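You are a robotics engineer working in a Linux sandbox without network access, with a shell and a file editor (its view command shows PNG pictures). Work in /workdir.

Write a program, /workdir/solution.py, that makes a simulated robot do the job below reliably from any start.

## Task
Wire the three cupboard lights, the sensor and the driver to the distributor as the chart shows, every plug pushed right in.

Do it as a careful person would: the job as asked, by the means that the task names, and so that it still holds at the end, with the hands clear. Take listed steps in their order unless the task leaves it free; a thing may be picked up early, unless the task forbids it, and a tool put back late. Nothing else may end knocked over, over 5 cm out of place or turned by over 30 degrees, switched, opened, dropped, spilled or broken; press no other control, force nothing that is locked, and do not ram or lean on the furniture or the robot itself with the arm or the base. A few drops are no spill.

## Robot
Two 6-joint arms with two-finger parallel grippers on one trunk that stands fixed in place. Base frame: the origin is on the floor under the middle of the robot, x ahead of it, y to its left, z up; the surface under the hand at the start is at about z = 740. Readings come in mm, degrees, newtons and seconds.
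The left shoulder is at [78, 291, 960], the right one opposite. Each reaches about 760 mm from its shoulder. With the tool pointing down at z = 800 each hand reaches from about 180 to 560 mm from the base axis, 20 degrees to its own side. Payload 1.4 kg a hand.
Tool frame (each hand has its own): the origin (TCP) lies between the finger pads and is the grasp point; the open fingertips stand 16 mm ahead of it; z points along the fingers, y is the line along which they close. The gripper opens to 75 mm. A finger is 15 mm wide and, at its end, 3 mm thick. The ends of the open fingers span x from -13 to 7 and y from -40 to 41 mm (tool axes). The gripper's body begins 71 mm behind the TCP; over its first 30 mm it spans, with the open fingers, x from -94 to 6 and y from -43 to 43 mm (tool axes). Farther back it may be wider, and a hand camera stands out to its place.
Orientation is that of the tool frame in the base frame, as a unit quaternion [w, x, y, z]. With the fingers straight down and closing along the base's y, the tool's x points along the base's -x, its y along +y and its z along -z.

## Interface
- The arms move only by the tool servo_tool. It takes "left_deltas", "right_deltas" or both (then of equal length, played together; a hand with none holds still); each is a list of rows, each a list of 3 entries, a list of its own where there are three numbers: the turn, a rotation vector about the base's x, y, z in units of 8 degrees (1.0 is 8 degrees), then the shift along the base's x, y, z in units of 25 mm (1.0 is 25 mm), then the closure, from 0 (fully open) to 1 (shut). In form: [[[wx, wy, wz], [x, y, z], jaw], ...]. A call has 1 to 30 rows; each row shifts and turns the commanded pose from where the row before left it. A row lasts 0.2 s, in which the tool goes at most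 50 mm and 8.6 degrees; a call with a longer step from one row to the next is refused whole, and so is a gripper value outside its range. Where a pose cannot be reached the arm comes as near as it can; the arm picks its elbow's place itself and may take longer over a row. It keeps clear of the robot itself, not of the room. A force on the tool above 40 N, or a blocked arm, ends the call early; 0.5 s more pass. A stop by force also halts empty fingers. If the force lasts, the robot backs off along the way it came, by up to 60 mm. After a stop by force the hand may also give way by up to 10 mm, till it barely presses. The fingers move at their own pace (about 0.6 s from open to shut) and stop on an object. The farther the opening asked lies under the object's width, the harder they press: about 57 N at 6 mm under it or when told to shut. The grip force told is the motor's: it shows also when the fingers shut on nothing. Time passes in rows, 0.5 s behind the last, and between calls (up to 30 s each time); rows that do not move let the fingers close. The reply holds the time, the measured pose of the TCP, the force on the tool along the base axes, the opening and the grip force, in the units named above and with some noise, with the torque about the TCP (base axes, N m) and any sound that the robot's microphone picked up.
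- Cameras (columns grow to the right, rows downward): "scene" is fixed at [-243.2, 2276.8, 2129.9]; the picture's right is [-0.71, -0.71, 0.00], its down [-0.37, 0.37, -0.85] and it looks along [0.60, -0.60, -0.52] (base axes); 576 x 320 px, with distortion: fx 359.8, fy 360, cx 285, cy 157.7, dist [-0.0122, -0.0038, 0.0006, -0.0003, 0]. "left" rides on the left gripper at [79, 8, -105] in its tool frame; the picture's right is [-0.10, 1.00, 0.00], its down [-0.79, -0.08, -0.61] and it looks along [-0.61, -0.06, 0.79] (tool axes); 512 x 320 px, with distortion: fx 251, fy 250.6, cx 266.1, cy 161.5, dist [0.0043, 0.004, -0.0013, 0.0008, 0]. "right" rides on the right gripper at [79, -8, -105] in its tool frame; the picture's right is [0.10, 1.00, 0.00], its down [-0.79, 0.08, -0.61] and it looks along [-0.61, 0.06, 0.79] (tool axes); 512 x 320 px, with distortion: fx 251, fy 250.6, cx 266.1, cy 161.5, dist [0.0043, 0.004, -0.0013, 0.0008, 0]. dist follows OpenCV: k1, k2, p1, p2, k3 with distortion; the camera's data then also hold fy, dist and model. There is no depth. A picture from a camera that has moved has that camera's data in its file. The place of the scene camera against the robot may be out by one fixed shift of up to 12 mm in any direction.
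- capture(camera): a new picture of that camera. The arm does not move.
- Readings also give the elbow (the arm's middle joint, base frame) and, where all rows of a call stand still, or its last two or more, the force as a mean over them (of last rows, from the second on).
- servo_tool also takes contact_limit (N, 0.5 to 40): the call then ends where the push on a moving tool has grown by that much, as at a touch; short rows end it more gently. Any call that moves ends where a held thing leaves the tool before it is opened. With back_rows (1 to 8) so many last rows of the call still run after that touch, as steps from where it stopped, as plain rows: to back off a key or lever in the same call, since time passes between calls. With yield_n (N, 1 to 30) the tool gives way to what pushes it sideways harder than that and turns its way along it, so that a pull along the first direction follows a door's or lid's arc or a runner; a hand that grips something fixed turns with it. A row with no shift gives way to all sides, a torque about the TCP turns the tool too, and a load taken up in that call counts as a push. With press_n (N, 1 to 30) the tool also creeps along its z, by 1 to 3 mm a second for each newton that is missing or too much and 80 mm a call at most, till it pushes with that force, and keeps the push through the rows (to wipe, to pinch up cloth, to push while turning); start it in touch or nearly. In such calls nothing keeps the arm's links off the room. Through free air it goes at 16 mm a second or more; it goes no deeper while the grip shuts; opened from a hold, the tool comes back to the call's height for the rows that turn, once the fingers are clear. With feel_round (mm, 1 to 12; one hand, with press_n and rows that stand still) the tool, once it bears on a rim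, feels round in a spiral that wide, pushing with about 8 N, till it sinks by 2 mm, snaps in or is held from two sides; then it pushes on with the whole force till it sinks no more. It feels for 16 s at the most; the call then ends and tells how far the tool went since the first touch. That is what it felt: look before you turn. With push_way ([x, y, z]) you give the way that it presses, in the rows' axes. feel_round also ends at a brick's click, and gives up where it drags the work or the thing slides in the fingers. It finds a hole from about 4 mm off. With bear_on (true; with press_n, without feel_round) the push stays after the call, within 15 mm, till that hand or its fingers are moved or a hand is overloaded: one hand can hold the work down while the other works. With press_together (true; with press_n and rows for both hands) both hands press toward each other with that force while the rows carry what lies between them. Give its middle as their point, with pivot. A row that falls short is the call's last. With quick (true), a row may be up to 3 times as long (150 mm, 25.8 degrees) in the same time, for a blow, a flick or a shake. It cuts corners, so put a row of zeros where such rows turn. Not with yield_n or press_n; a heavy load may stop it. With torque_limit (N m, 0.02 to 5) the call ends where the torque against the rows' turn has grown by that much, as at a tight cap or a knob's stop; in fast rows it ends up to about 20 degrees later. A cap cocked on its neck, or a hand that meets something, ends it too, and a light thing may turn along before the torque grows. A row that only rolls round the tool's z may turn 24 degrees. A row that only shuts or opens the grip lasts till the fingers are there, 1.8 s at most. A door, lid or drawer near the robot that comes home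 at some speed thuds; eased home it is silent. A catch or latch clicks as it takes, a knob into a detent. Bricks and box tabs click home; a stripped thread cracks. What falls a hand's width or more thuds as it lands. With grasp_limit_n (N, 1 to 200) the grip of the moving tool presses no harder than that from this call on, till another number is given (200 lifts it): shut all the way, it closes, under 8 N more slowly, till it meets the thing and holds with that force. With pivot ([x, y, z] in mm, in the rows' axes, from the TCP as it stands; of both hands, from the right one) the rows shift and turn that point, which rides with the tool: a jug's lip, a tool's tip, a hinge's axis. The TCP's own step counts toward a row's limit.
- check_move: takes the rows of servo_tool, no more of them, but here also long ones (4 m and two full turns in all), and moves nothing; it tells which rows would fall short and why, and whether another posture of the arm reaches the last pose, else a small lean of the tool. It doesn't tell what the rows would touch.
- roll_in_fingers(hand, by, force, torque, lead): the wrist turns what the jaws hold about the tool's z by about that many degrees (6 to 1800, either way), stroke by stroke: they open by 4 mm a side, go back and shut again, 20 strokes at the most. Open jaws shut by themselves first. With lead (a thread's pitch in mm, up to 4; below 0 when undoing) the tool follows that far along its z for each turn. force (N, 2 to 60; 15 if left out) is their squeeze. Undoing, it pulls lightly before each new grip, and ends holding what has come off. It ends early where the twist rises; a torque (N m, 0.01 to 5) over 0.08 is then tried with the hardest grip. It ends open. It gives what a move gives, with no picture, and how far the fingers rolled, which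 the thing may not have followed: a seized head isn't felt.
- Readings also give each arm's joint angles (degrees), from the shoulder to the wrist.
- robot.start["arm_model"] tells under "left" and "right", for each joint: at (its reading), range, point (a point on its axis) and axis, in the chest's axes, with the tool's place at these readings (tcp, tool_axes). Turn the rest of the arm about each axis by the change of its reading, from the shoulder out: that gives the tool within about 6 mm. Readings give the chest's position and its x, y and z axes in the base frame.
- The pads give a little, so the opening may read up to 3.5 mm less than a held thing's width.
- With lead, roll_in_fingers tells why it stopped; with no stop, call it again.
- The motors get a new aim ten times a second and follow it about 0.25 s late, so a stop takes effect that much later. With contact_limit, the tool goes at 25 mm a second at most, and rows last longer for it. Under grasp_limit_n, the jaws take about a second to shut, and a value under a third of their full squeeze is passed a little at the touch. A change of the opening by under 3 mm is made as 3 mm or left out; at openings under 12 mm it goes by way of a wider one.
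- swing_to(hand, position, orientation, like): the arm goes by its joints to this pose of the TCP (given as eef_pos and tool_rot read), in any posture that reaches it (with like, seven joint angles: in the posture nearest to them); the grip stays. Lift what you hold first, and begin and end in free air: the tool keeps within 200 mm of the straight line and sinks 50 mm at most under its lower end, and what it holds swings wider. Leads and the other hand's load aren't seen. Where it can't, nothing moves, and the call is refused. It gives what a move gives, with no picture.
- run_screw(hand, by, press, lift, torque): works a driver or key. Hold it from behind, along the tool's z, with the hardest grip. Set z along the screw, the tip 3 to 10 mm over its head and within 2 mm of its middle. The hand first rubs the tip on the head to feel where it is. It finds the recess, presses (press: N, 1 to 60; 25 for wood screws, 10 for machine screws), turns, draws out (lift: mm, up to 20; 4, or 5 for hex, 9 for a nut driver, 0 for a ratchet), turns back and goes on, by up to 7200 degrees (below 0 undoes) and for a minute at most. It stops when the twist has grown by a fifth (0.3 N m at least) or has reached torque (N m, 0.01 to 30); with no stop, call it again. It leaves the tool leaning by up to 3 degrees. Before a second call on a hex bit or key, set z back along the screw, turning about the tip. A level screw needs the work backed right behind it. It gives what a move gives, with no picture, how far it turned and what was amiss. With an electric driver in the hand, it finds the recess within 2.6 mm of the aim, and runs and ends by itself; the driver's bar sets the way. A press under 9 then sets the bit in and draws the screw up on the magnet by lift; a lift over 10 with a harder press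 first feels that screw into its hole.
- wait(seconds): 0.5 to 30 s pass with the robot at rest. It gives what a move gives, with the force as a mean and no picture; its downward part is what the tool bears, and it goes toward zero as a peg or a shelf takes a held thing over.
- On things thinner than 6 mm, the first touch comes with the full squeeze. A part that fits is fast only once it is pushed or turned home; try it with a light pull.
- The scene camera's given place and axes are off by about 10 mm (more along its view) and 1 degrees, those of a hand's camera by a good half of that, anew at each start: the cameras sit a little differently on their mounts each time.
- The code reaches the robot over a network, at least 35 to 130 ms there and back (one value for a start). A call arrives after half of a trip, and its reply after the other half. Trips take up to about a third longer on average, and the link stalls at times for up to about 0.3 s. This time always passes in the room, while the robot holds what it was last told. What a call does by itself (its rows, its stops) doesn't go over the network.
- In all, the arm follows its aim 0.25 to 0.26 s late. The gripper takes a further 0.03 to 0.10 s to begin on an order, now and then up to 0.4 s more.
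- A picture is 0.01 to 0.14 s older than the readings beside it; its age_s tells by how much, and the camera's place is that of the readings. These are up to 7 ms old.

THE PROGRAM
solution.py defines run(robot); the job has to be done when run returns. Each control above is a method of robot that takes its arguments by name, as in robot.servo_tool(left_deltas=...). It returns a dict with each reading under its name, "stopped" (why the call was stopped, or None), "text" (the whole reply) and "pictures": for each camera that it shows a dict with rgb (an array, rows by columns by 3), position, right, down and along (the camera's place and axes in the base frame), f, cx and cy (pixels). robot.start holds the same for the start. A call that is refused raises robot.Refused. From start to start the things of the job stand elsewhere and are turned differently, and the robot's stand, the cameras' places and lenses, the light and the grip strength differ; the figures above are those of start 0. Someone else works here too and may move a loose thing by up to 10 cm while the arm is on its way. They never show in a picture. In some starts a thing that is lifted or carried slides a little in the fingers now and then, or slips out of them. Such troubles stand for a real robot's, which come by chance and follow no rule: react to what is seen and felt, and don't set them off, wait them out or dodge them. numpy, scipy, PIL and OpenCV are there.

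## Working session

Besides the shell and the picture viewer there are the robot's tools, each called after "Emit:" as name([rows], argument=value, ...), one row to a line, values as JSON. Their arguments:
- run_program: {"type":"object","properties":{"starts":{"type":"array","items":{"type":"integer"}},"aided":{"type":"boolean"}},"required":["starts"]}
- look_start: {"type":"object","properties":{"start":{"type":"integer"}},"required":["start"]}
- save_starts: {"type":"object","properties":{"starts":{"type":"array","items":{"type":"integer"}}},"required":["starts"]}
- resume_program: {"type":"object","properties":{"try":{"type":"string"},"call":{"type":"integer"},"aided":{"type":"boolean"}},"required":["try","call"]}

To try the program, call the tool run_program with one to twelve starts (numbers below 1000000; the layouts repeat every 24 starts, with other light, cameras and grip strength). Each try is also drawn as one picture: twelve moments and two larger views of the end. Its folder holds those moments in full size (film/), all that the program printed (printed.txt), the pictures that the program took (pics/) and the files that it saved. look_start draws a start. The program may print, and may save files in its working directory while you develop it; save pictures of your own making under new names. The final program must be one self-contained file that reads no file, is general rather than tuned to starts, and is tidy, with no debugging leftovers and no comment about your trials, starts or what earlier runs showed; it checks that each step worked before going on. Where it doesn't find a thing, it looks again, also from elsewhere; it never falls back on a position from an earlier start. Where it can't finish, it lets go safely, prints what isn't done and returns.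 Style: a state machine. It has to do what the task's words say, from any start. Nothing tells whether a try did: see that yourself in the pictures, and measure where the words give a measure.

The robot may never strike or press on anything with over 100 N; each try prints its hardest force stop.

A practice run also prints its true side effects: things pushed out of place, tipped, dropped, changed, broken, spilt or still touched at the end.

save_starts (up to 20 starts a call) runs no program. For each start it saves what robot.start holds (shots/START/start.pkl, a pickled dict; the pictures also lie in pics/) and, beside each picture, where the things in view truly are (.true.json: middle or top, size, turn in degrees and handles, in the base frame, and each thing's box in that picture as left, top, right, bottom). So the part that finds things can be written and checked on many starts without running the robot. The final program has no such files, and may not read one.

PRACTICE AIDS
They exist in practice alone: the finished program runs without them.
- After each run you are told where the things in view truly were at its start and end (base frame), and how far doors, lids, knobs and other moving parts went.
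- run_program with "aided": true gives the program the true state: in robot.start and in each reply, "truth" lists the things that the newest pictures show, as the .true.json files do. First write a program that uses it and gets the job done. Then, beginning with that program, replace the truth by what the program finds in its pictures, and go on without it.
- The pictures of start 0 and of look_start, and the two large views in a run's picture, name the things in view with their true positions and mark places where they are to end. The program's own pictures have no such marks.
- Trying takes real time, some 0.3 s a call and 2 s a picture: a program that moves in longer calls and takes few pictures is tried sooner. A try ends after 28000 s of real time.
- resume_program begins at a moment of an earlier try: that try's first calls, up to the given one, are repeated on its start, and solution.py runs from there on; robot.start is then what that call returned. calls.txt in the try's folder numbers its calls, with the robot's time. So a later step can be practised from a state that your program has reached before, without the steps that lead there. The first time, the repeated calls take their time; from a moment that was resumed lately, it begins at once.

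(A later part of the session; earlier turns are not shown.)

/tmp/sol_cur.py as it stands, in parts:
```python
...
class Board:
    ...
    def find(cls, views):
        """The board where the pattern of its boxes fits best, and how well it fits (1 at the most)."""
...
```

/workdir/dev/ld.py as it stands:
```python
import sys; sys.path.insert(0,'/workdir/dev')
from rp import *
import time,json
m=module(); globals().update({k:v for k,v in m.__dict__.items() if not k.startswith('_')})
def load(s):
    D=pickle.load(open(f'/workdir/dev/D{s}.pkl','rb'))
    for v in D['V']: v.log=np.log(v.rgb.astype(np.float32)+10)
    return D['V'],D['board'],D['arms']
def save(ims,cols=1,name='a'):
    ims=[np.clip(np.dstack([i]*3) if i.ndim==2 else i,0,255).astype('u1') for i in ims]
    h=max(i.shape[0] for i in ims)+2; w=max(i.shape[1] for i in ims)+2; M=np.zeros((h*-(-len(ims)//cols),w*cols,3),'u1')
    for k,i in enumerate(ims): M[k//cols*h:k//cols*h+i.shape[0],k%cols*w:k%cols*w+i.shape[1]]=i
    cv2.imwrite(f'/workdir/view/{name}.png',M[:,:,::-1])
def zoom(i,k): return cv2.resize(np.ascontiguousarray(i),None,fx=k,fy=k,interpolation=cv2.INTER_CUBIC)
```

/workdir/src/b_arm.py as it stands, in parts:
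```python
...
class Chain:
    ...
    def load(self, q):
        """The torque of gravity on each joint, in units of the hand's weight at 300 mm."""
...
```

```bash
cd /workdir && for s in 48 49 51 52 53 54 55 56 57 58 60 61; do echo "=== $s"; awk '/ plan /{p=$0} / down /{d=$0; sub(/.*plan /,"",p); sub(/cost [^ ]* /,"",p); sub(/roll.*/,"",p); sub(/\] down/,"]",d); printf "%s | %s", p, d; pend=1; next} /shut/{sub(/.*shut /,""); print " | " $0; pend=0} /TROUBLE PICK/{print " T:" substr($0, index($0,"PICK")+5, 20); pend=0}' runs/017_start$s/log.txt | sed 's/  */ /g' | cut -c1-220; done | head -150
```

```text
=== 48
black [-15. -10.] -89 to 80.0 left z [ 0.01 0.24 -0.97] wedge along -3 | [92 130s] [1.74 1.79 8.84] [ 0.2 -1.5 3.9] T:something lies under
black [-15. -11.] -92 to 80.0 left z [-0. 0.24 -0.97] wedge along -7 | [121 174s] [1.33 1.74 8.81] [-0.7 0.2 4.9] T:something lies under
black [-16. -12.] -93 to 80.0 left z [-0.01 0.24 -0.97] wedge along 2 | [148 216s] [0.21 2.41 8.84] [ 1.1 -2.5 5.1] T:something lies under
black [-15. -11.] -90 to 80.0 left z [ 0. 0.24 -0.97] wedge along -3 | [182 265s] [1.17 1.67 8.76] [ 1. -1.5 5.1] T:something lies under
black [-16. -11.] -90 to 80.0 left z [ 0. 0.24 -0.97] wedge along -7 | [212 324s] [1.21 1.79 8.94] [-0.6 -1.4 6.4] T:something lies under
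black [-15. -10.] -92 to 80.0 left z [-0. 0.24 -0.97] wedge along 2 | [240 382s] [0.57 0.28 8.54] [-3.1 1.2 4.4] T:something lies under
=== 49
black [ -57. -100.] -94 to 80.0 left z [ 0.17 0. -0.98] along -3 | [97 138s] [0.39 1.33 1.52] [ 1.1 -1.2 2. ] | [-0.61 -1.31 -0.85] [ 0.17 0.16 -0.3 ] 12.2 [-0.1 0.7 1. ]
black [-83. 274.] 38 to 139.0 left z [ 0.17 0. -0.98] along -3 | [129 188s] [-0.62 1.17 1.04] [-1.1 0. 2.5] | [ 0.07 0.05 -0.95] [ 0.05 -0.35 -0.31] 12.2 [ 1.4 0.1 -0.4]
white [-42. 324.] 84 to 297.0 left z [ 0.5 0. -0.87] along -3 | [162 236s] [-0.32 1.48 0.47] [-0.7 0.2 0.7] | [-0.9 1.93 -0.43] [ 0.11 0.24 -0.37] 12.2 [-1.2 0.2 2.3]
white [-100. -92.] -90 to -16.0 left z [ 0.5 0. -0.87] along -3 | [206 301s] [ 0.18 -0.69 0.57] [-0.6 0.1 0.5] | [ 0.65 -0.65 0.4 ] [-0.12 -0.17 -0.15] 12.2 [ 0.3 -0.5 2.3]
white [-179. -122.] -92 to 48.0 left z [ 0.5 0. -0.87] along -3 | [253 371s] [1.25 0.56 0.5 ] [0.5 0.5 1.2] | [1.21 0.55 0.48] [-0.03 -0.54 -0.01] 12.2 [0.3 0. 2.2]
white [-169. 360.] 78 to 213.0 left z [ 0.5 0. -0.87] along -3 | [296 435s] [-0.89 0.32 -0.51] [1.1 0. 2.1] | [-0.75 0.1 -0.82] [-0.05 -0.04 0.23] 12.2 [0. 0.1 2.3]
 T:the left arm was sto
red [-174. -254.] 152 to -80.0 left z [-0.5 0. -0.87] rev along -7 | [368 571s] [ 0.67 -1.39 -2.74] [-1.2 5.5 1.5] | [-2.37 1.52 1.37] [-0.45 -0.63 0.01] 12.2 [ 0.4 -0.8 -1. ]
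white [-127. 277.] 90 to -48.0 left z [ 0.5 0. -0.87] along -3 | [402 624s] [-0.13 2.03 -0.39] [-0.4 -0.8 1.7] | [-0.26 0.92 -0.4 ] [ 0.32 -0.24 -0.26] 12.2 [-0.2 0.1 2.4]
 T:the right arm was st
 T:the right arm was st
 T:the right arm was st
 T:the right arm was st
 T:the right arm was st
=== 51
black [-10. -30.] -85 to 80.0 left z [ 0.02 0.24 -0.97] wedge along -4 | [94 142s] [ 0.03 -0.33 5.59] [-1.1 -0.1 4.5] | [ 3. -0.57 8.18] [-0.42 -1.17 -0.27] 0.0 [-1.5 -1. 6.2]
 T:the fingers did not 
black [ -9. -31.] -88 to 80.0 left z [ 0.01 0.24 -0.97] wedge along -7 | [126 193s] [-0.24 0.15 5.65] [-1.6 1. 3.1] | [ 2.09 -1.25 8.07] [-0.35 -0.96 -0.3 ] 0.0 [ 0.2 -2.7 5.9]
 T:the fingers did not 
black [-10. -31.] -94 to 80.0 left z [-0.02 0.24 -0.97] wedge along 2 | [157 242s] [ 1.1 -0.72 5.56] [-1. 0.7 2.1] | [ 1.95 -0.84 8.1 ] [-0.54 -1.16 -0.17] 0.0 [ 0. -3.5 6.4]
 T:the fingers did not 
black [ -9. -30.] -90 to 80.0 left z [ 0. 0.24 -0.97] wedge along -3 | [188 292s] [ 0.03 1.19 10.13] [ 0.1 -1.2 4.4] T:something lies under
black [ -8. -31.] -88 to 80.0 left z [ 0.01 0.24 -0.97] wedge along -7 | [222 353s] [ 1.13 1.55 10.07] [-1.7 0.5 5.2] T:something lies under
black [ -9. -31.] -85 to 80.0 left z [ 0.02 0.24 -0.97] wedge along 1 | [255 411s] [ 0.05 -0.04 10.03] [ 0.3 -1.6 4.3] T:something lies under
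=== 52
black [ -78. -130.] -111 to 80.0 left z [ 0.5 0.21 -0.84] along -3 | [94 140s] [0.58 0.84 2.91] [-2.9 3.3 0.4] | [-0.07 1.46 -0.61] [-0.29 -0.25 0.23] 12.7 [ 0. -0.5 1. ]
black [-79. 278.] 44 to 139.0 left z [ 0.17 0. -0.98] along -3 | [126 189s] [ 1.18 -0.56 0.81] [ 0.7 -0.1 1.4] | [ 0.58 -0.81 -0.37] [-0.21 0.12 -0.35] 12.1 [ 0.6 -0.9 1.3]
white [ -24. -184.] -85 to 48.0 right z [-0.17 0. -0.98] rev along -3 | [157 234s] [ 0.45 -0.18 2.36] [0. 0.2 1.5] | [ 0.06 -1.84 -1.1 ] [-0.1 -0.05 0.05] 12.1 [-2.3 -0.9 0.6]
black [-65. -25.] 89 to 139.0 right z [ 0.5 0. -0.87] along -3 | [207 308s] [0.76 1.14 0.28] [-0.1 0.2 2. ] | [0.17 0.91 0.06] [ 0.04 -0.04 0.28] 12.1 [0.8 0.2 2.8]
black [-115. -54.] -23 to 80.0 left z [ 0.17 0. -0.98] along -3 | [237 355s] [0.19 0.31 0.46] [-3.4 4. 1.8] | [-0.21 0.64 -0.16] [ 0.18 -0.09 -0.2 ] 12.1 [ 3.1 -3.2 2.4]
white [-23. 231.] 84 to 297.0 left z [ 0.5 0. -0.87] along -3 | [268 402s] [ 0.41 -0.74 1.12] [ 0.6 -0.6 0.9] | [-0.93 0.45 -0.26] [-0.74 0.19 0.2 ] 12.1 [-2.1 0.2 0.5]
white [-120. -106.] -103 to -16.0 left z [ 0.5 0. -0.87] along -3 | [365 529s] [ 0.82 -1.14 5.17] [0.2 1.3 0.9] | [ 0.4 0.3 -0.23] [-0.28 -0.48 0.08] 12.4 [ 2.5 -1.2 0.3]
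white [ -85. -231.] -84 to 48.0 right z [ 0.5 0. -0.87] along -3 | [409 596s] [ 0.52 -0.03 0.79] [ 0.1 -0.2 0.7] | [ 0.45 -0.8 0.38] [-0.02 -0.06 -0.11] 12.1 [-0.9 -0.9 3.2]
white [-144. -43.] 116 to 213.0 right z [ 0.62 0. -0.79] along -3 | [458 671s] [-0.05 0.3 -0.31] [0.1 0.1 1.6] | [ 0.08 0.81 -0.4 ] [0.17 0.1 0.09] 12.1 [-1.2 -0.9 2.5]
white [-214. 309.] 92 to -48.0 left z [ 0.5 0. -0.87] along -3 | [505 740s] [-0.74 0.2 -0.49] [-0.3 -0.2 1.3] | [ 0.17 -0.15 -0.95] [ 0.21 0.08 -0.16] 12.1 [ 1. -1.5 2. ]
white [-196. -193.] -50 to -223.0 right z [ 0.5 0. -0.87] along -3 | [552 808s] [-0.92 -1.27 -0.14] [0.3 0.9 1.8] | [-0.34 -1.86 -0.63] [-0.21 0.08 0.13] 12.1 [-0.7 -1.4 1.8]
black [-132. 229.] 54 to 139.0 left z [ 0.5 0. -0.87] along -3 | [591 864s] [-0.73 0.36 0.12] [ 0.9 -0.3 1.5] | [-0.24 0.1 -0.33] [-0.01 -0.01 0.06] 12.1 [-0.5 -1. 1.5]
black [-117. 96.] 41 to 80.0 left z [ 0.5 0. -0.87] along -3 | [634 930s] [ 0.89 -0.16 0.4 ] [0.6 0.2 0.9] | [ 0.99 -0.16 0.22] [-0.26 -0.28 0.45] 12.1 [ 0.1 -0.8 1.6]
red [-136. -46.] -121 to -80.0 left z [ 0.62 0. -0.79] along -3 | [675 990s] [-0.33 1.53 2.77] [-0.5 0.1 1.1] | [1. 0.9 0.22] [-0.49 -0.26 0.08] 12.1 [0.1 0.6 0.4]
=== 53
black [-40. 257.] 88 to 139.0 left z [ 0.17 0. -0.98] along -3 | [91 131s] [-0.08 0.43 0.55] [0.1 1.5 1. ] | [-0.01 0.45 0.49] [ 0.18 0.1 -0.09] 11.9 [-0.5 -0.1 1.5]
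black [-60. -45.] -38 to 80.0 left z [ 0.17 0. -0.98] along -3 | [122 180s] [0.42 0.59 1.54] [ 0.2 -0.3 1.2] | [-0.98 -1.11 -0.66] [-0.27 0.17 -0.17] 12.2 [-2.8 1.9 0.3]
white [ -83. -217.] -89 to -16.0 left z [ 0.5 0. -0.87] along -3 | [158 232s] [0.09 0.06 2.95] [ 1.5 -0.5 0.5] | [ 0.32 0.94 -0.53] [-0.36 -0.18 -0.03] 11.9 [-3.1 4. 1.3]
white [-90. 252.] 88 to 297.0 left z [ 0.5 0. -0.87] along -3 | [205 307s] [ 0.63 -0.35 0.61] [-0.8 0.6 2.1] | [ 0.85 -0.17 -0.48] [0.11 0.13 0.1 ] 12.2 [ 0.4 -0.1 2.2]
black [-60. 150.] 33 to 80.0 left z [ 0.17 0. -0.98] along -3 | [247 369s] [0.86 0.88 0.45] [ 1.6 -0.9 1.9] | [ 0.86 1.17 -0.02] [ 0.17 -0.12 0.02] 12.2 [-1.4 0.5 1.8]
white [-143. -87.] -98 to 48.0 left z [ 0.5 0. -0.87] along -3 | [277 417s] [0.35 0.16 0.52] [0.3 0.6 2.5] | [0.54 0.07 0.48] [-0.15 -0.07 -0. ] 11.9 [ 0.6 -0.1 2.5]
white [-40. 403.] 80 to 213.0 left z [ 0.5 0. -0.87] along -3 | [323 485s] [ 0.12 -0.38 0.49] [ 1.9 -0.2 0.6] | [-0.03 -0.94 0.36] [ 0.26 -0.13 0.03] 12.2 [0.4 0.2 0.9]
red [-162. -266.] 144 to -80.0 left z [-0.5 0. -0.87] rev along -3 | [364 550s] [-5.12 3.66 10.34] [-1. 2.2 0.3] T:something lies under
red [-151. -271.] 146 to -80.0 left z [-0.5 0.21 -0.84] rev along -7 | [392 613s] [-1.95 -0.67 2.77] [ 0.9 -1.8 1.5] | [2.65 0.02 0.25] [ 1.03 -1.09 0.49] 12.2 [-1.5 4.6 0.2]
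white [-170. 309.] 84 to -48.0 left z [ 0.5 0. -0.87] along -3 | [426 667s] [ 0.49 0.04 -1.32] [0.5 1.2 1.2] | [-0.33 -0.38 0.91] [ 0.02 -0.33 -0.03] 11.9 [ 0.2 0.5 -0.1]
 T:the right arm was st
 T:the right arm was st
white [-209. -211.] -59 to -223.0 right z [ 0.5 0. -0.87] along 2 | [522 801s] [ 0.66 -0.49 1.13] [-1. -0.8 1.8] | [0.57 1.76 0.14] [ 0.35 -0.42 0.51] 11.9 [ 1. 1.1 -0.1]
 T:the left arm was sto
 T:the left arm was sto
 T:the left arm was sto
=== 54
black [-11. 158.] 76 to 139.0 left z [ 0.05 -0.24 -0.97] wedge along -4 | [101 146s] [-0.67 -1.91 6.26] [-1.3 -0.3 5.8] T:something lies under
black [-11. 158.] 78 to 139.0 left z [ 0.05 -0.24 -0.97] wedge along -8 | [129 187s] [-0.22 -2.51 2.87] [ 0.3 -0.4 2. ] | [-0.83 -0.7 0.64] [0.51 0.04 0.09] 12.1 [-2.2 -0.4 0.8]
black [-95. -98.] -61 to 80.0 left z [ 0.17 0. -0.98] along -35 | [162 237s] [0.74 1.44 1.79] [ 0.4 -0.3 2.5] | [ 1.05 -1.55 0.99] [-0.76 0.44 -0.08] 2.3 [ 0.3 -0.7 2.7]
white [-115. 383.] 120 to 297.0 left z [ 0.37 0. -0.93] along -3 | [196 288s] [-0.3 1.35 -0.7 ] [ 0.6 -0.1 1.3] | [-0.35 1. -0.87] [ 0.11 0.22 -0.01] 12.1 [0.8 1.3 3.3]
white [-62. 67.] 28 to -16.0 left z [ 0.5 0. -0.87] along -3 | [237 348s] [ 0.54 0.04 -0.24] [ 1.1 -0.8 1. ] | [ 0.09 0.3 -0.71] [-0.04 -0.14 0.04] 12.1 [-1.5 1.5 1.4]
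white [-176. -97.] -100 to 48.0 left z [ 0.5 0. -0.87] along -3 | [282 417s] [-1.48 -1.51 0.02] [-0.6 1. 0.4] | [-2.13 -0.96 0.02] [0.15 0.22 0.17] 12.1 [-1. 0.8 2.4]
black [-101. -13.] -62 to 80.0 left z [ 0.17 0. -0.98] along -3 | [331 486s] [ 0.8 -0.04 1.48] [1.4 1.2 2.2] | [-0.33 1.44 -0.49] [-0.1 -0.2 -0.07] 12.1 [-0.5 0.3 2.5]
black [-43. 226.] 11 to 139.0 left z [ 0.17 0. -0.98] along -3 | [363 534s] [ 0.58 0.76 -0.03] [-0.5 0.5 2.1] | [ 0.53 0.94 -0.18] [ 0.25 -0.06 0.3 ] 12.2 [-1. 1.3 1.6]
white [-43. 348.] 49 to 213.0 left z [ 0.5 0. -0.87] along -3 | [394 580s] [-0.58 0.21 0.47] [ 1.4 -0.2 1.6] | [-0.1 0.43 0.15] [ 0.29 -0.01 -0.2 ] 12.0 [ 1.4 -0.6 4. ]
red [-134. -280.] 152 to -80.0 left z [-0.67 0. -0.74] rev along -3 | [438 645s] [-0.36 -0.02 1.55] [-3.8 7. 1. ] | [1.08 0.9 0.84] [-0.4 0.42 -0.37] 12.1 [-1.3 0.6 0.3]
white [-212. 280.] 84 to -48.0 left z [ 0.5 0. -0.87] along -3 | [474 699s] [ 0.43 -0.23 0.74] [-0.9 -0.1 1. ] | [0.5 0.17 0.1 ] [ 0.41 0.08 -0.23] 12.0 [0.5 0.2 3.1]
white [-130. -183.] -80 to -223.0 right z [ 0.37 0. -0.93] along -3 | [519 768s] [ 0.31 -0.43 0.34] [1. 0.4 2.2] | [0.91 0.98 0.26] [-0.03 0.02 -0.06] 12.2 [0.4 0.4 2.1]
black [-71. 69.] 6 to 80.0 left z [ 0.5 0. -0.87] along -3 | [560 825s] [ 0.38 0.25 -0.13] [-0.7 0.9 2.4] | [-0.02 -0.7 -0.11] [-0.45 -0.29 0.06] 12.0 [ 0.8 -0.3 4.4]
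black [-118. 100.] 2 to 80.0 left z [ 0.5 0. -0.87] along -3 | [619 909s] [-0.96 0.36 0.5 ] [ 0.2 -0.4 0.6] | [-0.81 0.28 0.38] [-0.1 -0.16 -0.08] 12.0 [0.7 0.3 1.7]
black [-75. 193.] -11 to 139.0 left z [ 0.5 0. -0.87] along -3 | [665 976s] [ 0.71 -0.03 1.77] [0.2 0.4 2. ] | [ 0.44 0.06 -0.47] [ 0.04 -0.03 0.08] 12.1 [-1.6 -0.6 2.9]
black [-85. 138.] -2 to 139.0 left z [ 0.5 0. -0.87] along -3 | [733 1069s] [-0.95 0.57 -0.23] [-0.3 0.8 1.9] | [-1.17 0.78 -0.83] [ 0.04 0.29 -0.01] 12.2 [-0.1 -0.5 2.2]
black [-79. 103.] -26 to 139.0 left z [ 0.5 0. -0.87] along -3 | [793 1153s] [-0.97 -0.07 -0.09] [-1.3 0.9 1.9] | [-0.92 0.76 0.09] [-0.16 0.02 0.09] 12.2 [0.4 0. 1.8]
black [-70. 141.] -2 to 139.0 left z [ 0.5 0. -0.87] along -3 | [840 1219s] [ 0.42 -0.02 0.34] [-0.1 -0.7 1.9] | [ 0.35 -0.39 0.19] [-0.05 0.04 0.01] 12.1 [-0.3 0.8 2.1]
=== 55
black [-13. 215.] 94 to 139.0 left z [-0.01 -0.24 -0.97] wedge along -3 | [98 143s] [-1.25 0.31 1.6 ] [-0.3 0.1 3.1] | [ 0.51 -3.6 3.23] [ 1.08 -0.32 0.11] 11.9 [-0.5 0.7 1.6]
black [-36. -70.] -37 to 80.0 left z [ 0.17 0. -0.98] along -3 | [132 197s] [ 3.79 -1.15 6.46] [-2.1 1.9 0.9] T:something lies under
black [-44. -62.] -38 to 80.0 left z [ 0.17 0. -0.98] along -7 | [161 243s] [ 0.24 -0.67 0.36] [-0.6 -0.1 0.5] | [ 0.06 -0.23 -0.23] [-0.24 0.1 -0.2 ] 11.9 [-4. 2.4 2. ]
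white [ -88. -173.] -98 to -16.0 left z [ 0.5 0. -0.87] along -3 | [193 294s] [ 0.56 -0.13 1.68] [-0.2 1.1 0.8] | [-1.29 -0.45 0.65] [ 0.85 -0.38 0.03] 11.9 [-0.3 0. 0.9]
white [-11. 346.] 86 to 297.0 left z [ 0.02 -0.24 -0.97] wedge along -4 | [242 368s] [ 0.45 -1.78 8.41] [-2. -1.3 6.3] T:something lies under
white [-11. 346.] 88 to 297.0 left z [ 0.02 -0.24 -0.97] wedge along -7 | [270 413s] [-0.43 -1.03 8.12] [-2.1 0.2 6.8] T:something lies under
white [-11. 346.] 88 to 297.0 left z [ 0.01 -0.24 -0.97] wedge along 2 | [298 457s] [ 0.67 -1.57 8.09] [-1.5 -0.7 5.9] T:something lies under
white [-11. 347.] 88 to 297.0 left z [ 0.02 -0.24 -0.97] wedge along -3 | [326 501s] [ 0.33 -1.73 8.49] [-1.9 0.7 6.6] T:something lies under
white [-11. 345.] 88 to 297.0 left z [ 0.02 -0.24 -0.97] wedge along -7 | [355 548s] [-0.82 -1.36 8.17] [-1.5 0.5 8.1] T:something lies under
=== 56
black [-17. 9.] -81 to 80.0 left z [ 0.03 0.24 -0.97] wedge along -3 | [95 135s] [ 1.41 -0.28 0.75] [ 0.9 -0.3 0.8] | [1.18 1.04 1.23] [-0.12 -0.75 -0.11] 12.2 [ 0.8 -1.1 2.6]
black [-84. 311.] 46 to 139.0 left z [ 0.17 0. -0.98] along -3 | [126 183s] [0.14 0.81 0.3 ] [-1.2 0.3 0.8] | [-0.11 0.99 0.05] [0. 0.1 0.1] 12.0 [0.6 0.6 3.7]
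white [ -93. -121.] -78 to -16.0 left z [ 0.5 0. -0.87] along -3 | [157 230s] [0.1 0.49 0.99] [-0.2 -1.2 2.2] | [-1.4 1.18 0.69] [ 0.7 -0.37 0.11] 12.0 [-0.7 0.3 0.9]
white [-176. 383.] 98 to 297.0 left z [ 0.5 0. -0.87] along -3 | [201 294s] [-0.7 -0.37 0.14] [ 0.5 -1.7 2.7] | [-0.85 -0.4 0.12] [ 0.18 -0.02 -0.14] 12.0 [ 0.7 -0.1 1.7]
white [-217. 370.] 96 to 213.0 left z [ 0.5 0. -0.87] along -3 | [246 359s] [-0.74 1.56 -0.19] [0. 0.5 1.9] | [-0.31 1.99 -0.39] [-0.05 0.28 -0.12] 12.0 [-2.1 0.4 4. ]
white [-162. -129.] -80 to 48.0 left z [ 0.5 0. -0.87] along -3 | [287 420s] [0.56 0.19 1.56] [-1.1 -1.3 1.2] | [ 0.39 -0.86 -0.62] [-0.11 -0.03 0.02] 12.0 [-1.2 0.4 2. ]
red [-166. -225.] 143 to -80.0 right z [-0.17 0. -0.98] along -3 | [335 496s] [ 0.28 0.61 -1.12] [ 0.7 -0.8 2.5] | [ 0.57 -0.4 -0.02] [-0.84 -0.79 0.02] 12.0 [ 0. -0.9 0.6]
=== 57
black [-27. -35.] -86 to 80.0 left z [ 0.17 0. -0.98] along -3 | [102 143s] [-0.48 0.35 0.21] [-4.1 5. 0.3] | [-0.29 0.87 0.72] [ 0.06 -0.01 0.13] 11.6 [ 1.1 -0.1 0.4]
black [-34. 279.] 45 to 139.0 left z [ 0.17 0. -0.98] along -3 | [134 191s] [ 0.96 -0.69 0.9 ] [-0.1 -1. 1.1] | [-1.05 0.6 -0.34] [0.05 0.09 0. ] 12.2 [-1. 0.5 1.3]
white [-14. 402.] 75 to 297.0 left z [ 0.5 0. -0.87] along -3 | [166 238s] [ 0.5 -0.2 0.48] [ 0.5 -0.4 2.3] | [-0.07 -0.42 0.48] [ 0.13 -0.16 -0.25] 11.6 [ 0.2 -0.3 3.1]
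white [-123. -58.] -105 to -16.0 left z [ 0.5 0. -0.87] along -3 | [228 326s] [ 0.99 -0.42 2.33] [0.3 0.6 1.4] | [-0.68 -1.09 -0.83] [-0.09 -0.12 -0.3 ] 12.2 [ 0.1 -1.2 3.2]
white [-189. 387.] 94 to 213.0 left z [ 0.5 0. -0.87] along -3 | [273 391s] [-0.73 -0.08 0. ] [-0.7 -0.1 0.4] | [-0.69 0.12 -0.08] [ 0.1 -0.29 -0.03] 12.2 [ 0. -0.2 2.3]
white [-142. -98.] -72 to 48.0 left z [ 0.5 0. -0.87] along -3 | [316 452s] [-0.28 0.29 0.71] [-0.2 0. 0.6] | [ 0.12 -0.33 0.68] [-0.58 0.09 0.05] 12.2 [-0.5 -1. 2.3]
red [-148. -218.] 139 to -80.0 right z [-0.17 0. -0.98] along -3 | [360 522s] [ 1.47 0.03 -0.44] [-1. -0.3 1.5] | [ 1.08 -0.23 -0.46] [-0.1 0.23 0.19] 12.2 [-1.1 0.7 2.3]
 T:the right arm was st
red [-101. -199.] 104 to -80.0 right z [ 0.17 0. -0.98] along -7 | [394 579s] [0.26 0.37 0.23] [-0.8 0.6 1.2] | [-0.15 0.62 0.04] [0.01 0.02 0.11] 11.6 [-1.3 0.6 2. ]
white [-117. 225.] 84 to -48.0 right z [ 0.5 0. -0.87] along -3 | [426 628s] [ 2.99 -1.95 6.56] [-0.5 -0.9 2.5] T:something lies under
white [-118. 224.] 90 to -48.0 right z [ 0.5 0. -0.87] along -7 | [454 668s] [ 2.22 -1.87 5.35] [-0.4 -1.3 2.4] | [ 2.38 -5.3 -0.37] [ 1.48 -1.18 -0.01] 11.9 [0.7 1.3 1.4]
=== 58
black [-11. 211.] 88 to 139.0 left z [ 0.02 -0.24 -0.97] wedge along -3 | [92 136s] [-1.17 -0.45 2.3 ] [1. 0.3 1.6] | [-0.27 -0.91 1.81] [-0.13 0.13 0.12] 12.2 [-2.4 0.5 3.2]
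black [-60. -90.] -47 to 80.0 right z [ 0.17 0. -0.98] along -3 | [123 183s] [-0.03 0.32 1.47] [ 0.3 -1.1 0.5] | [-0.61 -1.67 -3.04] [-0.32 0.34 -0.2 ] 12.2 [ 1. -0.5 0.9]
white [-35. 428.] 94 to 297.0 left z [ 0.5 0. -0.87] along -3 | [155 232s] [-1. 0.3 0.67] [-0.7 -0.6 1. ] | [-0.28 -0.08 0.59] [ 0.01 -0.08 -0.15] 12.2 [ 2.1 -0.3 4.2]
=== 60
black [-40. 224.] 92 to 139.0 left z [ 0.17 0. -0.98] along -3 | [96 141s] [ 0.44 -0.23 1.06] [ 0.9 -0.2 1.2] | [-0.87 -0.08 0.44] [ 1.03 -0.38 -0.37] 12.2 [0.1 0.3 1. ]
black [-47. -57.] -39 to 80.0 left z [ 0.17 0. -0.98] along -3 | [129 194s] [-0.32 0.01 1.03] [ 0.8 -0.8 0.5] | [-0.11 -0.94 -1.24] [ 0.25 -0.77 0.18] 12.2 [ 2. -2. 1.4]
white [ -80. -100.] -94 to -16.0 left z [ 0.5 0. -0.87] along -3 | [162 246s] [-2.97 -1.54 -2.97] [-2.1 1.2 2.3] | [-2.15 0.65 -2.49] [-0.29 0.7 0.2 ] 12.2 [ 0.1 0. -0.1]
white [-77. 385.] 86 to 297.0 left z [ 0.5 0. -0.87] along -3 | [207 316s] [-0.69 -0.61 0.36] [-0.9 0.8 1.8] | [-0.61 -0.5 -0.21] [ 0.13 -0. -0.17] 12.2 [0.3 0.5 3.1]
white [-172. 406.] 86 to 213.0 left z [ 0.5 0. -0.87] along -3 | [257 393s] [-0.63 0.15 0.57] [ 0.2 -1. 0.7] | [-0.61 0.77 -0.02] [ 0.34 0.1 -0. ] 12.2 [-1.4 -1.7 1.4]
white [-164. -89.] -107 to 48.0 left z [ 0.5 0. -0.87] along -3 | [299 458s] [-1.22 -0.24 0.88] [-0.3 0.2 1.5] | [0.11 1.33 0.94] [ 0.04 -0.56 0.23] 12.2 [ 1.2 -0.3 1. ]
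red [-123. -257.] 135 to -80.0 right z [-0.17 0. -0.98] along -3 | [343 528s] [-0.36 0.42 -0.12] [0.3 0.6 2.1] | [ 0.19 0.36 -0.22] [-0.21 0.14 -0.27] 12.2 [-1. 0.4 3.3]
white [-148. 304.] 83 to -48.0 left z [ 0.5 0. -0.87] along -3 | [373 576s] [-0.33 0.44 0.41] [-0.8 0. 1.8] | [-0.06 0.41 -0.4 ] [ 0.12 0.09 -0.11] 12.2 [ 0. -0.6 2.6]
white [-210. -198.] -98 to -223.0 left z [ 0.62 0. -0.79] along -3 | [422 655s] [0.57 0.81 1.93] [-0.1 -0.5 1.6] | [-1.22 -0.04 0.18] [ 0.6 -0.76 0.37] 12.2 [0.2 1.2 1.2]
white [ -76. -216.] -19 to -223.0 right z [ 0.5 0. -0.87] along -3 | [473 733s] [-0.98 -1.21 -0.31] [0. 0.6 2.2] | [-0.76 -1.73 -0.44] [-0.17 0.23 -0.1 ] 12.2 [-0.5 -0.3 2.9]
=== 61
black [-36. 253.] 86 to 139.0 left z [ 0.01 -0.24 -0.97] wedge along -2 | [97 136s] [ 0.7 -1.55 3.29] [-1.7 0.4 6.4] | [ 0.72 -1.81 1.8 ] [-0.17 0.17 0.33] 11.8 [-2.5 0.8 5. ]
black [-38. -71.] -36 to 80.0 left z [ 0.17 0. -0.98] along -3 | [135 191s] [ 3.43 -0.97 7.51] [-0.2 1. 0.7] T:something lies under
black [-37. -71.] -39 to 80.0 left z [ 0.17 0. -0.98] along -7 | [169 240s] [-1.8 1.05 2.04] [-2.1 1.2 0.9] | [-1.29 -0.62 -0.52] [-0.06 0.58 -0.26] 12.0 [-3.4 2.4 0.6]
white [ -25. -222.] -90 to -16.0 right z [ 0.37 0. -0.93] along -7 | [203 289s] [1.45 0.77 1.31] [ 1.4 -0.3 0.6] | [ 0.49 -0.62 0.25] [-0.11 0.11 -0.08] 11.8 [ 0. -0.3 0.9]
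white [-16. 250.] 88 to 297.0 left z [ 0.01 -0.24 -0.97] rev wedge along -3 | [254 363s] [-0.61 -2.8 8.12] [-2. -2. 9.3] T:something lies under
white [-16. 251.] 88 to 297.0 left z [ 0.01 -0.24 -0.97] wedge along -7 | [282 413s] [-0.19 -1.9 8.17] [-2.2 0.4 8.2] T:something lies under
white [-16. 247.] 88 to 297.0 left z [ 0. -0.24 -0.97] wedge along 2 | [310 457s] [-0.18 -2.6 8.26] [-1.8 0.3 7. ] T:something lies under
white [-16. 250.] 88 to 297.0 left z [ 0.01 -0.24 -0.97] wedge along -3 | [339 508s] [ 0.53 -1.54 7.93] [-1.4 -0.8 6.1] T:something lies under
white [-16. 250.] 88 to 297.0 left z [ 0.01 -0.24 -0.97] wedge along -7 | [368 562s] [-0.45 -0.11 -0.15] [-0.2 1.1 0.9] | [-0.79 -1.49 0.64] [-0.16 -0.38 -0.03] 12.4 [-0.3 -0.3 0.5]
white [-76. 285.] 96 to 297.0 left z [ 0.5 0. -0.87] along -3 | [383 584s] [ 0.55 0.38 -0.19] [0.1 0.1 1.2] | [ 0.63 0.5 -0.27] [ 0.08 -0.09 0.46] 12.2 [0.1 0. 2.5]
white [-27. 389.] 75 to 213.0 left z [ 0.5 0. -0.87] along -3 | [429 656s] [ 0.21 0.35 -0.22] [-1.1 -0.1 1.5] | [-0.46 0.12 -0.87] [ 0.07 0.14 -0.05] 12.0 [-1.8 -1.1 2.9]
white [-143. -69.] -105 to 48.0 left z [ 0.5 0. -0.87] along -3 | [472 722s] [ 0.21 -0.14 0.07] [0.6 0.5 1.4] | [ 0.01 -0.1 -0. ] [-0.34 0.26 -0.15] 12.2 [0.8 0.4 1.7]
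white [-195. 339.] 87 to -48.0 left z [ 0.5 0. -0.87] along -3 | [523 801s] [-0.77 0.28 0.16] [ 0.3 -0.1 0.7] | [-0.8 0.38 0.12] [0.12 0.18 0.04] 12.0 [ 0.1 -1.2 0.2]
 T:the right arm was st
```

```bash
cd /workdir && cat dev/lr.py; cat > dev/t12.py <<'E'
import sys, pickle, numpy as np
np.set_printoptions(precision=1, suppress=True, linewidth=200)
for run in sys.argv[1:]:
    start, calls = pickle.load(open(f"runs/{run}/calls.pkl", "rb"))
    for i, (n, k, c) in enumerate(calls, 1):
        if isinstance(c, str): print(run, i, "REFUSED", c[:200]); continue
        if "out of reach" in c["text"] or c.get("stopped"):
            h = "left" if "left_deltas" in k else "right"
            t = c["text"]; j = t.find("out of reach")
            print(run, i, h, len(k[h + "_deltas"]), "rows |", t[max(0, j - 150):j + 250].replace("\n", " ") if j >= 0 else c["stopped"][:100], np.array(calls[i-2][2].get(h + "_joint angles", [0])), np.array(c[h + "_joint angles"]))
E
python3 dev/t12.py 017_start49 017_start53 017_start61 017_start57 | cut -c1-620; cat src/b_arm.py
```

```text
"""lr: R=Run(name): .board .arms .view(call) .groups() of consecutive scans"""
exec(open('/workdir/dev/ld.py').read())
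import re
class Run:
    def __init__(s,name):
        s.d='/workdir/runs/'+name; s.name=name; s.start,s.calls=m._history(s.d); s.D=pickle.load(open(s.d+'/views.pkl','rb')); s.board=Board(*s.D['board'])
        s.arms=[Arm(s.start,h) for h in HANDS]
        for a in s.arms: a.__dict__.update(s.D['arms'][a.hand])
        s.log=open(s.d+'/log.txt').read().splitlines()
    def view(s,k):
        v=View.__new__(View); v.__dict__.update(s.D['views'][k]); v.arm=s.arms[HANDS.index(v.hand)]; v._open=None
        v.rgb=cv2.imread(s.calls[k-1][2]['pictures'][v.hand]['file'])[:,:,::-1].copy(); v.log=np.log(v.rgb.astype(np.float32)+10); return v
    def states(s,name):
        """lists of capture calls within each visit of that state"""
        marks=[(int(l[1:].split()[0]),l.split('== ')[1].strip()) for l in s.log if '] == ' in l]+[(10**6,'')]
        return [g for (a,n),(b,_) in zip(marks,marks[1:]) if n==name and (g:=[k for k in s.D['views'] if a<k<=b])]
def outline(im,v,p,colour,k=1,off=(0,0)):
    pts=np.column_stack(v.project(p.place(*BODY.T))); pts=(pts-off+.5)*k-.5
    for i,j in itertools.combinations(range(8),2):
        if (BODY[i]!=BODY[j]).sum()==1 and (BODY[i,2]>0 or BODY[j,2]>0): cv2.line(im,np.int32(pts[i]*8),np.int32(pts[j]*8),colour,1,cv2.LINE_AA,3)
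    a=(np.column_stack(v.project(p.place(np.array([13,13+PIN[p.colour]]))))-off+.5)*k-.5; cv2.line(im,np.int32(a[0]*8),np.int32(a[1]*8),colour,1,cv2.LINE_AA,3)
017_start49 316 left 8 rows | stopped in row 8 (left hand): the arm was blocked; the commanded pose is now the measured one [ 10.1  26.2   0.  124.4  -3.2  96.    9.3] [ 10.1  26.9   0.  123.7  -2.9  95.7   9.4]
017_start49 341 left 5 rows | left_finger_gap: 22.0 left_grasp_force: 0.0 left_joint angles: [69.3, 63.1, 0.0, 47.1, 42.4, 109.8, 36.5] left_elbow: [149.9, 60.9, 1078.9] left hand out of reach, approached as far as the arm can: row 2 (row 2: the arm would meet the robot's body; short by 4.0 mm and 0.0 degrees) right_eef_pos: [229.9, -432.7, 996.1] right_tool_rot: [-0.003, 0.26, 0.966, 0.005] right_ft_force: [-1.4, 2.3, -1.7] r [ 69.2  62.    0.   44.4  46.3 109.8  36.5] [ 69.3  63.1   0.   47.1  42.4 109.8  36.5]
017_start49 439 right 5 rows | finger_gap: 22.0 right_grasp_force: 0.1 right_joint angles: [45.3, 5.7, 0.0, 139.5, 35.8, 119.4, 90.7] right_elbow: [92.0, -267.0, 1222.9] right hand out of reach, approached as far as the arm can: row 2 (row 2: the arm would meet the robot's body; short by 11.0 mm and 0.0 degrees) right joints allow a turn about the tool's z of: [20.0, -150.0] chest position: [-0.0, 0.1, 960.1] chest axes: [[1.0, [ 45.1   3.3   0.  138.3  38.9 119.2  90.5] [ 45.3   5.7   0.  139.5  35.8 119.4  90.7]
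017_start49 463 right 5 rows | finger_gap: 22.0 right_grasp_force: 0.0 right_joint angles: [46.4, 5.5, 0.0, 139.5, 36.2, 119.7, 92.1] right_elbow: [90.9, -267.1, 1223.2] right hand out of reach, approached as far as the arm can: row 2 (row 2: the arm would meet the robot's body; short by 11.0 mm and 0.0 degrees) right joints allow a turn about the tool's z of: [20.0, -150.0] chest position: [-0.0, 0.1, 960.1] chest axes: [[1.0, [ 46.2   3.5   0.  138.1  39.4 119.4  92.2] [ 46.4   5.5   0.  139.5  36.2 119.7  92.1]
017_start49 487 right 5 rows | finger_gap: 22.0 right_grasp_force: 0.1 right_joint angles: [44.0, 5.9, 0.0, 139.5, 35.4, 119.6, 90.8] right_elbow: [94.1, -266.7, 1223.0] right hand out of reach, approached as far as the arm can: row 2 (row 2: the arm would meet the robot's body; short by 13.0 mm and 0.0 degrees) right joints allow a turn about the tool's z of: [20.0, 0.0] chest position: [-0.0, 0.1, 960.1] chest axes: [[1.0, 0. [ 44.1   3.8   0.  138.3  38.5 119.5  91.3] [ 44.    5.9   0.  139.5  35.4 119.6  90.8]
017_start49 511 right 5 rows | finger_gap: 22.0 right_grasp_force: 0.1 right_joint angles: [45.3, 5.4, 0.0, 139.8, 35.3, 119.7, 90.7] right_elbow: [92.1, -268.1, 1222.7] right hand out of reach, approached as far as the arm can: row 2 (row 2: the arm would meet the robot's body; short by 10.0 mm and 0.0 degrees) right joints allow a turn about the tool's z of: [20.0, -150.0] chest position: [-0.0, 0.1, 960.1] chest axes: [[1.0, [ 45.2   3.3   0.  138.4  38.6 119.6  90.5] [ 45.3   5.4   0.  139.8  35.3 119.7  90.7]
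017_start49 535 right 5 rows | finger_gap: 22.0 right_grasp_force: 0.1 right_joint angles: [46.4, 5.7, 0.0, 139.2, 36.2, 119.6, 91.9] right_elbow: [91.9, -266.0, 1223.1] right hand out of reach, approached as far as the arm can: row 2 (row 2: the arm would meet the robot's body; short by 12.0 mm and 0.0 degrees) right joints allow a turn about the tool's z of: [20.0, -150.0] chest position: [-0.0, 0.1, 960.1] chest axes: [[1.0, [ 46.3   3.6   0.  138.   39.2 119.5  92. ] [ 46.4   5.7   0.  139.2  36.2 119.6  91.9]
017_start53 470 right 5 rows | ger_gap: 22.0 right_grasp_force: 0.0 right_joint angles: [43.3, 10.4, 0.0, 137.4, 37.3, 119.2, 101.9] right_elbow: [109.2, -253.9, 1220.0] right hand out of reach, approached as far as the arm can: row 3 (row 3: the arm would meet the robot's body; short by 15.0 mm and 0.0 degrees) right joints allow a turn about the tool's z of: [10.0, 0.0] chest position: [0.0, -0.1, 960.0] chest axes: [[1.0, 0. [ 43.2   6.3   0.  135.2  43.8 119.1 101.8] [ 43.3  10.4   0.  137.4  37.3 119.2 101.9]
017_start53 495 right 5 rows | ger_gap: 22.0 right_grasp_force: 0.0 right_joint angles: [43.6, 10.7, 0.0, 137.1, 37.9, 118.8, 103.4] right_elbow: [110.0, -252.0, 1219.0] right hand out of reach, approached as far as the arm can: row 3 (row 3: the arm would meet the robot's body; short by 12.0 mm and 0.0 degrees) right joints allow a turn about the tool's z of: [10.0, 0.0] chest position: [0.0, -0.1, 960.0] chest axes: [[1.0, 0. [ 43.3   6.3   0.  134.8  44.6 118.7 103. ] [ 43.6  10.7   0.  137.1  37.9 118.8 103.4]
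017_start53 564 left 5 rows | left_finger_gap: 22.0 left_grasp_force: 0.0 left_joint angles: [38.0, 5.7, 0.0, 141.7, 17.2, 116.6, 50.1] left_elbow: [96.9, 270.8, 1223.0] left hand out of reach, approached as far as the arm can: row 2 (row 2: the arm would meet the robot's body; short by 9.0 mm and 0.0 degrees) right_eef_pos: [238.1, -426.9, 1000.5] right_tool_rot: [0.005, 0.255, 0.967, -0.003] right_ft_force: [-1.6, 2.1, -2.0] [ 38.    3.    0.  139.8  21.8 116.6  50.1] [ 38.    5.7   0.  141.7  17.2 116.6  50.1]
017_start53 588 left 5 rows | left_finger_gap: 22.0 left_grasp_force: 0.1 left_joint angles: [38.6, 5.2, 0.0, 141.8, 17.7, 115.9, 48.2] left_elbow: [94.1, 273.1, 1222.8] left hand out of reach, approached as far as the arm can: row 2 (row 2: the arm would meet the robot's body; short by 9.0 mm and 0.0 degrees) right_eef_pos: [239.7, -426.8, 1000.8] right_tool_rot: [0.009, 0.255, 0.967, -0.004] right_ft_force: [0.3, 0.1, -0.8]  [ 38.2   2.6   0.  140.2  21.4 115.7  47.8] [ 38.6   5.2   0.  141.8  17.7 115.9  48.2]
017_start53 612 left 5 rows | eft_finger_gap: 22.0 left_grasp_force: 0.0 left_joint angles: [36.5, 6.9, 0.0, 141.4, 15.1, 115.2, 45.8] left_elbow: [101.9, 268.9, 1222.0] left hand out of reach, approached as far as the arm can: row 2 (row 2: the arm would meet the robot's body; short by 4.0 mm and 0.0 degrees) right_eef_pos: [241.5, -426.1, 1000.9] right_tool_rot: [0.009, 0.252, 0.968, 0.005] right_ft_force: [0.5, 0.5, -1.1] r [ 36.5   3.3   0.  139.2  20.8 115.   45.7] [ 36.5   6.9   0.  141.4  15.1 115.2  45.8]
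017_start61 397 left 3 rows | stopped in row 3 (left hand): the arm was blocked; the commanded pose is now the measured one [ -3.1  29.1   0.  119.7   4.3  89.8  -4.7] [ -3.   29.    0.  119.8   4.6  89.8  -4.6]
017_start61 561 right 5 rows | nger_gap: 22.1 right_grasp_force: 0.0 right_joint angles: [46.6, 15.4, 0.0, 131.1, 37.9, 118.9, 99.5] right_elbow: [122.1, -235.1, 1215.1] right hand out of reach, approached as far as the arm can: row 3 (row 3: the arm would meet the robot's body; short by 14.0 mm and 0.0 degrees) right joints allow a turn about the tool's z of: [10.0, 0.0] chest position: [-0.0, 0.0, 959.8] chest axes: [[1.0, 0. [ 46.5  11.8   0.  129.2  43.2 119.   99.4] [ 46.6  15.4   0.  131.1  37.9 118.9  99.5]
017_start57 362 right 6 rows | er_gap: 12.2 right_grasp_force: 59.8 right_joint angles: [23.6, 19.2, 0.0, 139.8, 18.6, 97.7, -117.6] right_elbow: [157.9, -257.1, 1209.1] right hand out of reach, approached as far as the arm can: row 4 (row 4: joint 6 at its end (1 is at the shoulder); short by 8.0 mm and 0.0 degrees) right joints allow a turn about the tool's z of: [250.0, 0.0] chest position: [-0.0, -0.0, 960.0] chest axes: [[ [  25.2   22.     0.   141.5   14.7   97.9 -115.8] [  23.6   19.2    0.   139.8   18.6   97.7 -117.6]
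017_start57 459 right 16 rows | stopped in row 13 (right hand): the force on the tool passed its limit at 40 N (the readings are fro [ 53.6  60.    0.   61.1  32.6  71.  -34.4] [ 46.9  34.2   0.  102.9  -3.9  83.6  12.2]
017_start57 467 right 12 rows | stopped in row 7 (right hand): the force on the tool passed its limit at 42 N (the readings are from [49.3 43.9  0.  87.3 20.9 95.8  8.1] [42.9 37.4  0.  91.8 14.1 78.8  8.5]
017_start57 468 right 12 rows | stopped in row 5 (right hand): the force on the tool passed its limit at 45 N (the readings are from [42.9 37.4  0.  91.8 14.1 78.8  8.5] [41.2 35.8  0.  97.1  6.6 75.1 12.3]
017_start57 469 right 12 rows | stopped in row 5 (right hand): the force on the tool passed its limit at 46 N (the readings are from [41.2 35.8  0.  97.1  6.6 75.1 12.3] [ 41.1  34.5   0.  101.    1.7  74.1  15.4]
017_start57 470 right 17 rows | stopped in row 4 (right hand): the force on the tool passed its limit at 47 N (the readings are from [ 41.1  34.5   0.  101.    1.7  74.1  15.4] [ 42.6  31.8   0.  107.1  -5.   75.9  18.7]
# ----------------------------------------------------------------------------------------------------------------
# The arm: kinematics, a model of how the hand truly lies, and motion
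# ----------------------------------------------------------------------------------------------------------------

JOINTS = [0, 1, 3, 4, 5, 6]
# The model's unknowns: joint offsets, sag under gravity, turn and distance of the camera, height of the stand.
OFFSET, SAG, CAMERA_TURN, CAMERA_RANGE, STAND = slice(0, 6), slice(6, 10), slice(10, 13), 13, 14
MODEL_MEAN = vec(0.0, -0.7, 0.3, np.zeros(3), 0.3, 0.1, 2.0, 3.5, np.zeros(3), 1.7, 1.3)
MODEL_SPREAD = vec(0.8, 0.6, 0.6, 2.0, 2.0, 2.0, 0.1, 0.15, 0.4, 1.0, [0.4] * 3, 1.0, 1.0)
GEAR_PLAY = vec(0.18, 0.07, 0.0, 0.0, 0.05, 0.04)
SHOULDER_ROOM, FULL_GAP = 190.0, 75.0


class Chain:
    """The kinematics of one arm, as its motors read it."""

    def __init__(self, start, hand):
        model = start["arm_model"][hand]
        chest, axes = vec(start["chest position"]), nearest_rotation(np.transpose(start["chest axes"]))
        self.at, self.range = vec(model["at"])[JOINTS], np.array(model["range"], float)[JOINTS]
        self.points = np.array(model["point"], float)[JOINTS] @ axes.T + chest
        self.axes = np.array(model["axis"], float)[JOINTS] @ axes.T
        self.axes /= norm(self.axes, 1)[:, None]
        self.tcp = axes @ vec(model["tcp"]) + chest
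        self.tool = axes @ nearest_rotation(np.transpose(model["tool_axes"]))

    def forward(self, q):
        """The tool's place and axes, and a point on each joint's axis with that axis."""
        rot, shift = np.eye(3), np.zeros(3)
        points, axes = np.empty((6, 3)), np.empty((6, 3))
        for j, angle in enumerate(np.radians(q - self.at)):
            points[j], axes[j] = rot @ self.points[j] + shift, rot @ self.axes[j]
            rot = rot @ turn(self.axes[j] * angle)
            shift = points[j] - rot @ self.points[j]
        return rot @ self.tcp + shift, rot @ self.tool, points, axes

    def guess(self, tcp, tool):
        """The first posture, swung toward this place and with the hand turned to these axes."""
        swing = wrap(heading_of(tcp - self.points[0]) - heading_of(self.tcp - self.points[0]))
        spin = heading_of(tool[:, 1]) - heading_of(self.tool[:, 1]) - swing
        return wrap(self.at + vec(swing, np.zeros(4), spin) * self.axes[:, 2])

    def inverse(self, tcp, tool, guess=None):
        """The joint angles nearest to guess for this pose, and by how much they miss it."""
        q, miss = self.guess(tcp, tool) if guess is None else vec(guess), np.inf
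        for _ in range(40):
            at, rot, points, axes = self.forward(q)
            error = vec(tcp - at, 200.0 * rotvec_of(tool @ rot.T))
            miss, before = norm(error), miss
            if miss < 0.02 or abs(before - miss) < 0.002 * miss:
                break
            jacobian = np.vstack([np.einsum("jab,jb->aj", skew(axes), at - points), 200.0 * axes.T])
            step = np.degrees(jacobian.T @ np.linalg.solve(jacobian @ jacobian.T + 25.0 * np.eye(6), error))
            q = np.clip(q + step * min(1.0, 20.0 / np.abs(step).max()), self.range[:, 0], self.range[:, 1])
        return q, miss

    def room(self, tcp, tool):
        """How many degrees the joints have to spare in this pose; less than 0 where it is out of reach."""
        q, miss = self.inverse(tcp, tool)
        shoulder, wrist = self.forward(q)[2][[0, 5]]
        if miss > 0.5 or min(norm((tcp - shoulder)[:2]), norm((wrist - shoulder)[:2])) < SHOULDER_ROOM:
            return -1.0
        return min((q - self.range[:, 0] - [0, 0, 20, 0, 0, 0]).min(), (self.range[:, 1] - q).min())

    def load(self, q):
        """The torque of gravity on each joint, in units of the hand's weight at 300 mm."""
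        tcp, tool, points, axes = self.forward(q)
        masses = ((1, (points[1] + points[2]) / 2, 1.0), (2, (points[2] + points[3]) / 2, 0.8), (3, points[3], 0.4),
                  (5, tcp + tool @ [-15.0, 0.0, -110.0], 1.0))
        torque = np.zeros(6)
        for last, centre, mass in masses:
            arm = centre - points[:last + 1]
            torque[:last + 1] += mass * (axes[:last + 1, 1] * arm[:, 0] - axes[:last + 1, 0] * arm[:, 1])
        return torque / 300.0


class Arm:
    """What is known about one arm: its readings, the pose last commanded and the model of its errors."""

    def __init__(self, start, hand):
        self.hand, self.side = hand, 1.0 if hand == "left" else -1.0
        self.chain = Chain(start, hand)
        self.model = MODEL_MEAN.copy()
        self.aim = None
        self.read(start)
        self.aim = self.q.copy()
        self.jaw = 0.0
        picture = start["pictures"][hand]
        tcp, tool = self.chain.forward(self.q)[:2]
        self.lens_axes = nearest_rotation(tool.T @ np.transpose([picture[k] for k in ("right", "down", "along")]))
        self.eye = self.told_eye = tool.T @ (vec(picture["position"]) - tcp)
        self.hand_margin = 22

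    def read(self, reply):
        joints = vec(reply[self.hand + "_joint angles"])[JOINTS]
        tcp, tool = vec(reply[self.hand + "_eef_pos"]), from_quaternion(reply[self.hand + "_tool_rot"])
        at, rot, points, axes = self.chain.forward(joints)
        jacobian = np.vstack([np.einsum("jab,jb->aj", skew(axes), at - points) / 0.15, axes.T / 0.0012])
        error = vec((tcp - at) / 0.15, rotvec_of(tool @ rot.T) / 0.0012)
        self.q = joints + np.degrees(np.linalg.solve(jacobian.T @ jacobian + np.eye(6) / 0.0008 ** 2,
                                                     jacobian.T @ error))
        self.gap, self.force = float(reply[self.hand + "_finger_gap"]), vec(reply[self.hand + "_ft_force"])

    def read_picture(self, picture):
        """Takes the posture from the camera's place, since the arm creeps on for a moment after a move."""
        tool = nearest_rotation(np.transpose([picture[k] for k in ("right", "down", "along")])) @ self.lens_axes.T
        self.q = self.chain.inverse(vec(picture["position"]) - tool @ self.told_eye, tool, self.q)[0]

    def set_gap(self, gap):
        """Sets the opening that the fingers take in the next move."""
        self.jaw = float(np.clip(1.0 - gap / FULL_GAP, 0.0, 1.0))

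    def posture(self):
        return self.q - GEAR_PLAY * np.tanh(4.0 * (self.aim - self.q))

    def bend(self, q):
        """How far the links stand from the angles that their motors read."""
        return self.model[OFFSET] + vec(0.0, self.model[SAG], 0.0) * self.chain.load(q)

    def true_pose(self, q=None):
        q = self.posture() if q is None else q
        tcp, tool = self.chain.forward(q + self.bend(q))[:2]
        return tcp + UP * self.model[STAND], tool

    def solve(self, tcp, tool, guess=None):
        """The motor angles that truly give this pose, and by how much they miss it."""
        links, miss = self.chain.inverse(tcp - UP * self.model[STAND], tool, guess)
        return links - self.bend(links - self.bend(links)), miss

    def room(self, tcp, tool):
        """The degrees that the motors have to spare in this pose, given how far they read from the links."""
        return self.chain.room(tcp, tool) - 0.7 * np.abs(self.model[OFFSET]).max()

    def camera(self):
        """The camera's place and axes in the tool frame; it is turned about the fingertips, which it sees."""
        spin, lever = turn(np.radians(self.model[CAMERA_TURN])), self.eye - FINGERTIP
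        return FINGERTIP + spin @ lever * (1.0 + self.model[CAMERA_RANGE] / norm(lever)), spin @ self.lens_axes

    def camera_jacobian(self, view):
        """How the camera shifts (mm) and turns (radians) with each unknown of the model."""
        points, axes = self.chain.forward(view.posture + self.bend(view.posture))[2:]
        unit = math.radians(1.0)
        jacobian = np.zeros((6, len(self.model)))
        jacobian[:, OFFSET] = unit * np.hstack([np.cross(axes, view.eye - points), axes]).T
        jacobian[:, SAG] = jacobian[:, 1:5] * self.chain.load(view.posture)[1:5]
        lever = view.eye - view.tcp - view.tool @ FINGERTIP
        jacobian[:, CAMERA_TURN] = unit * np.hstack([np.cross(view.tool.T, lever), view.tool.T]).T
        jacobian[:3, CAMERA_RANGE] = lever / norm(lever)
        jacobian[2, STAND] = 1.0
        return jacobian
```

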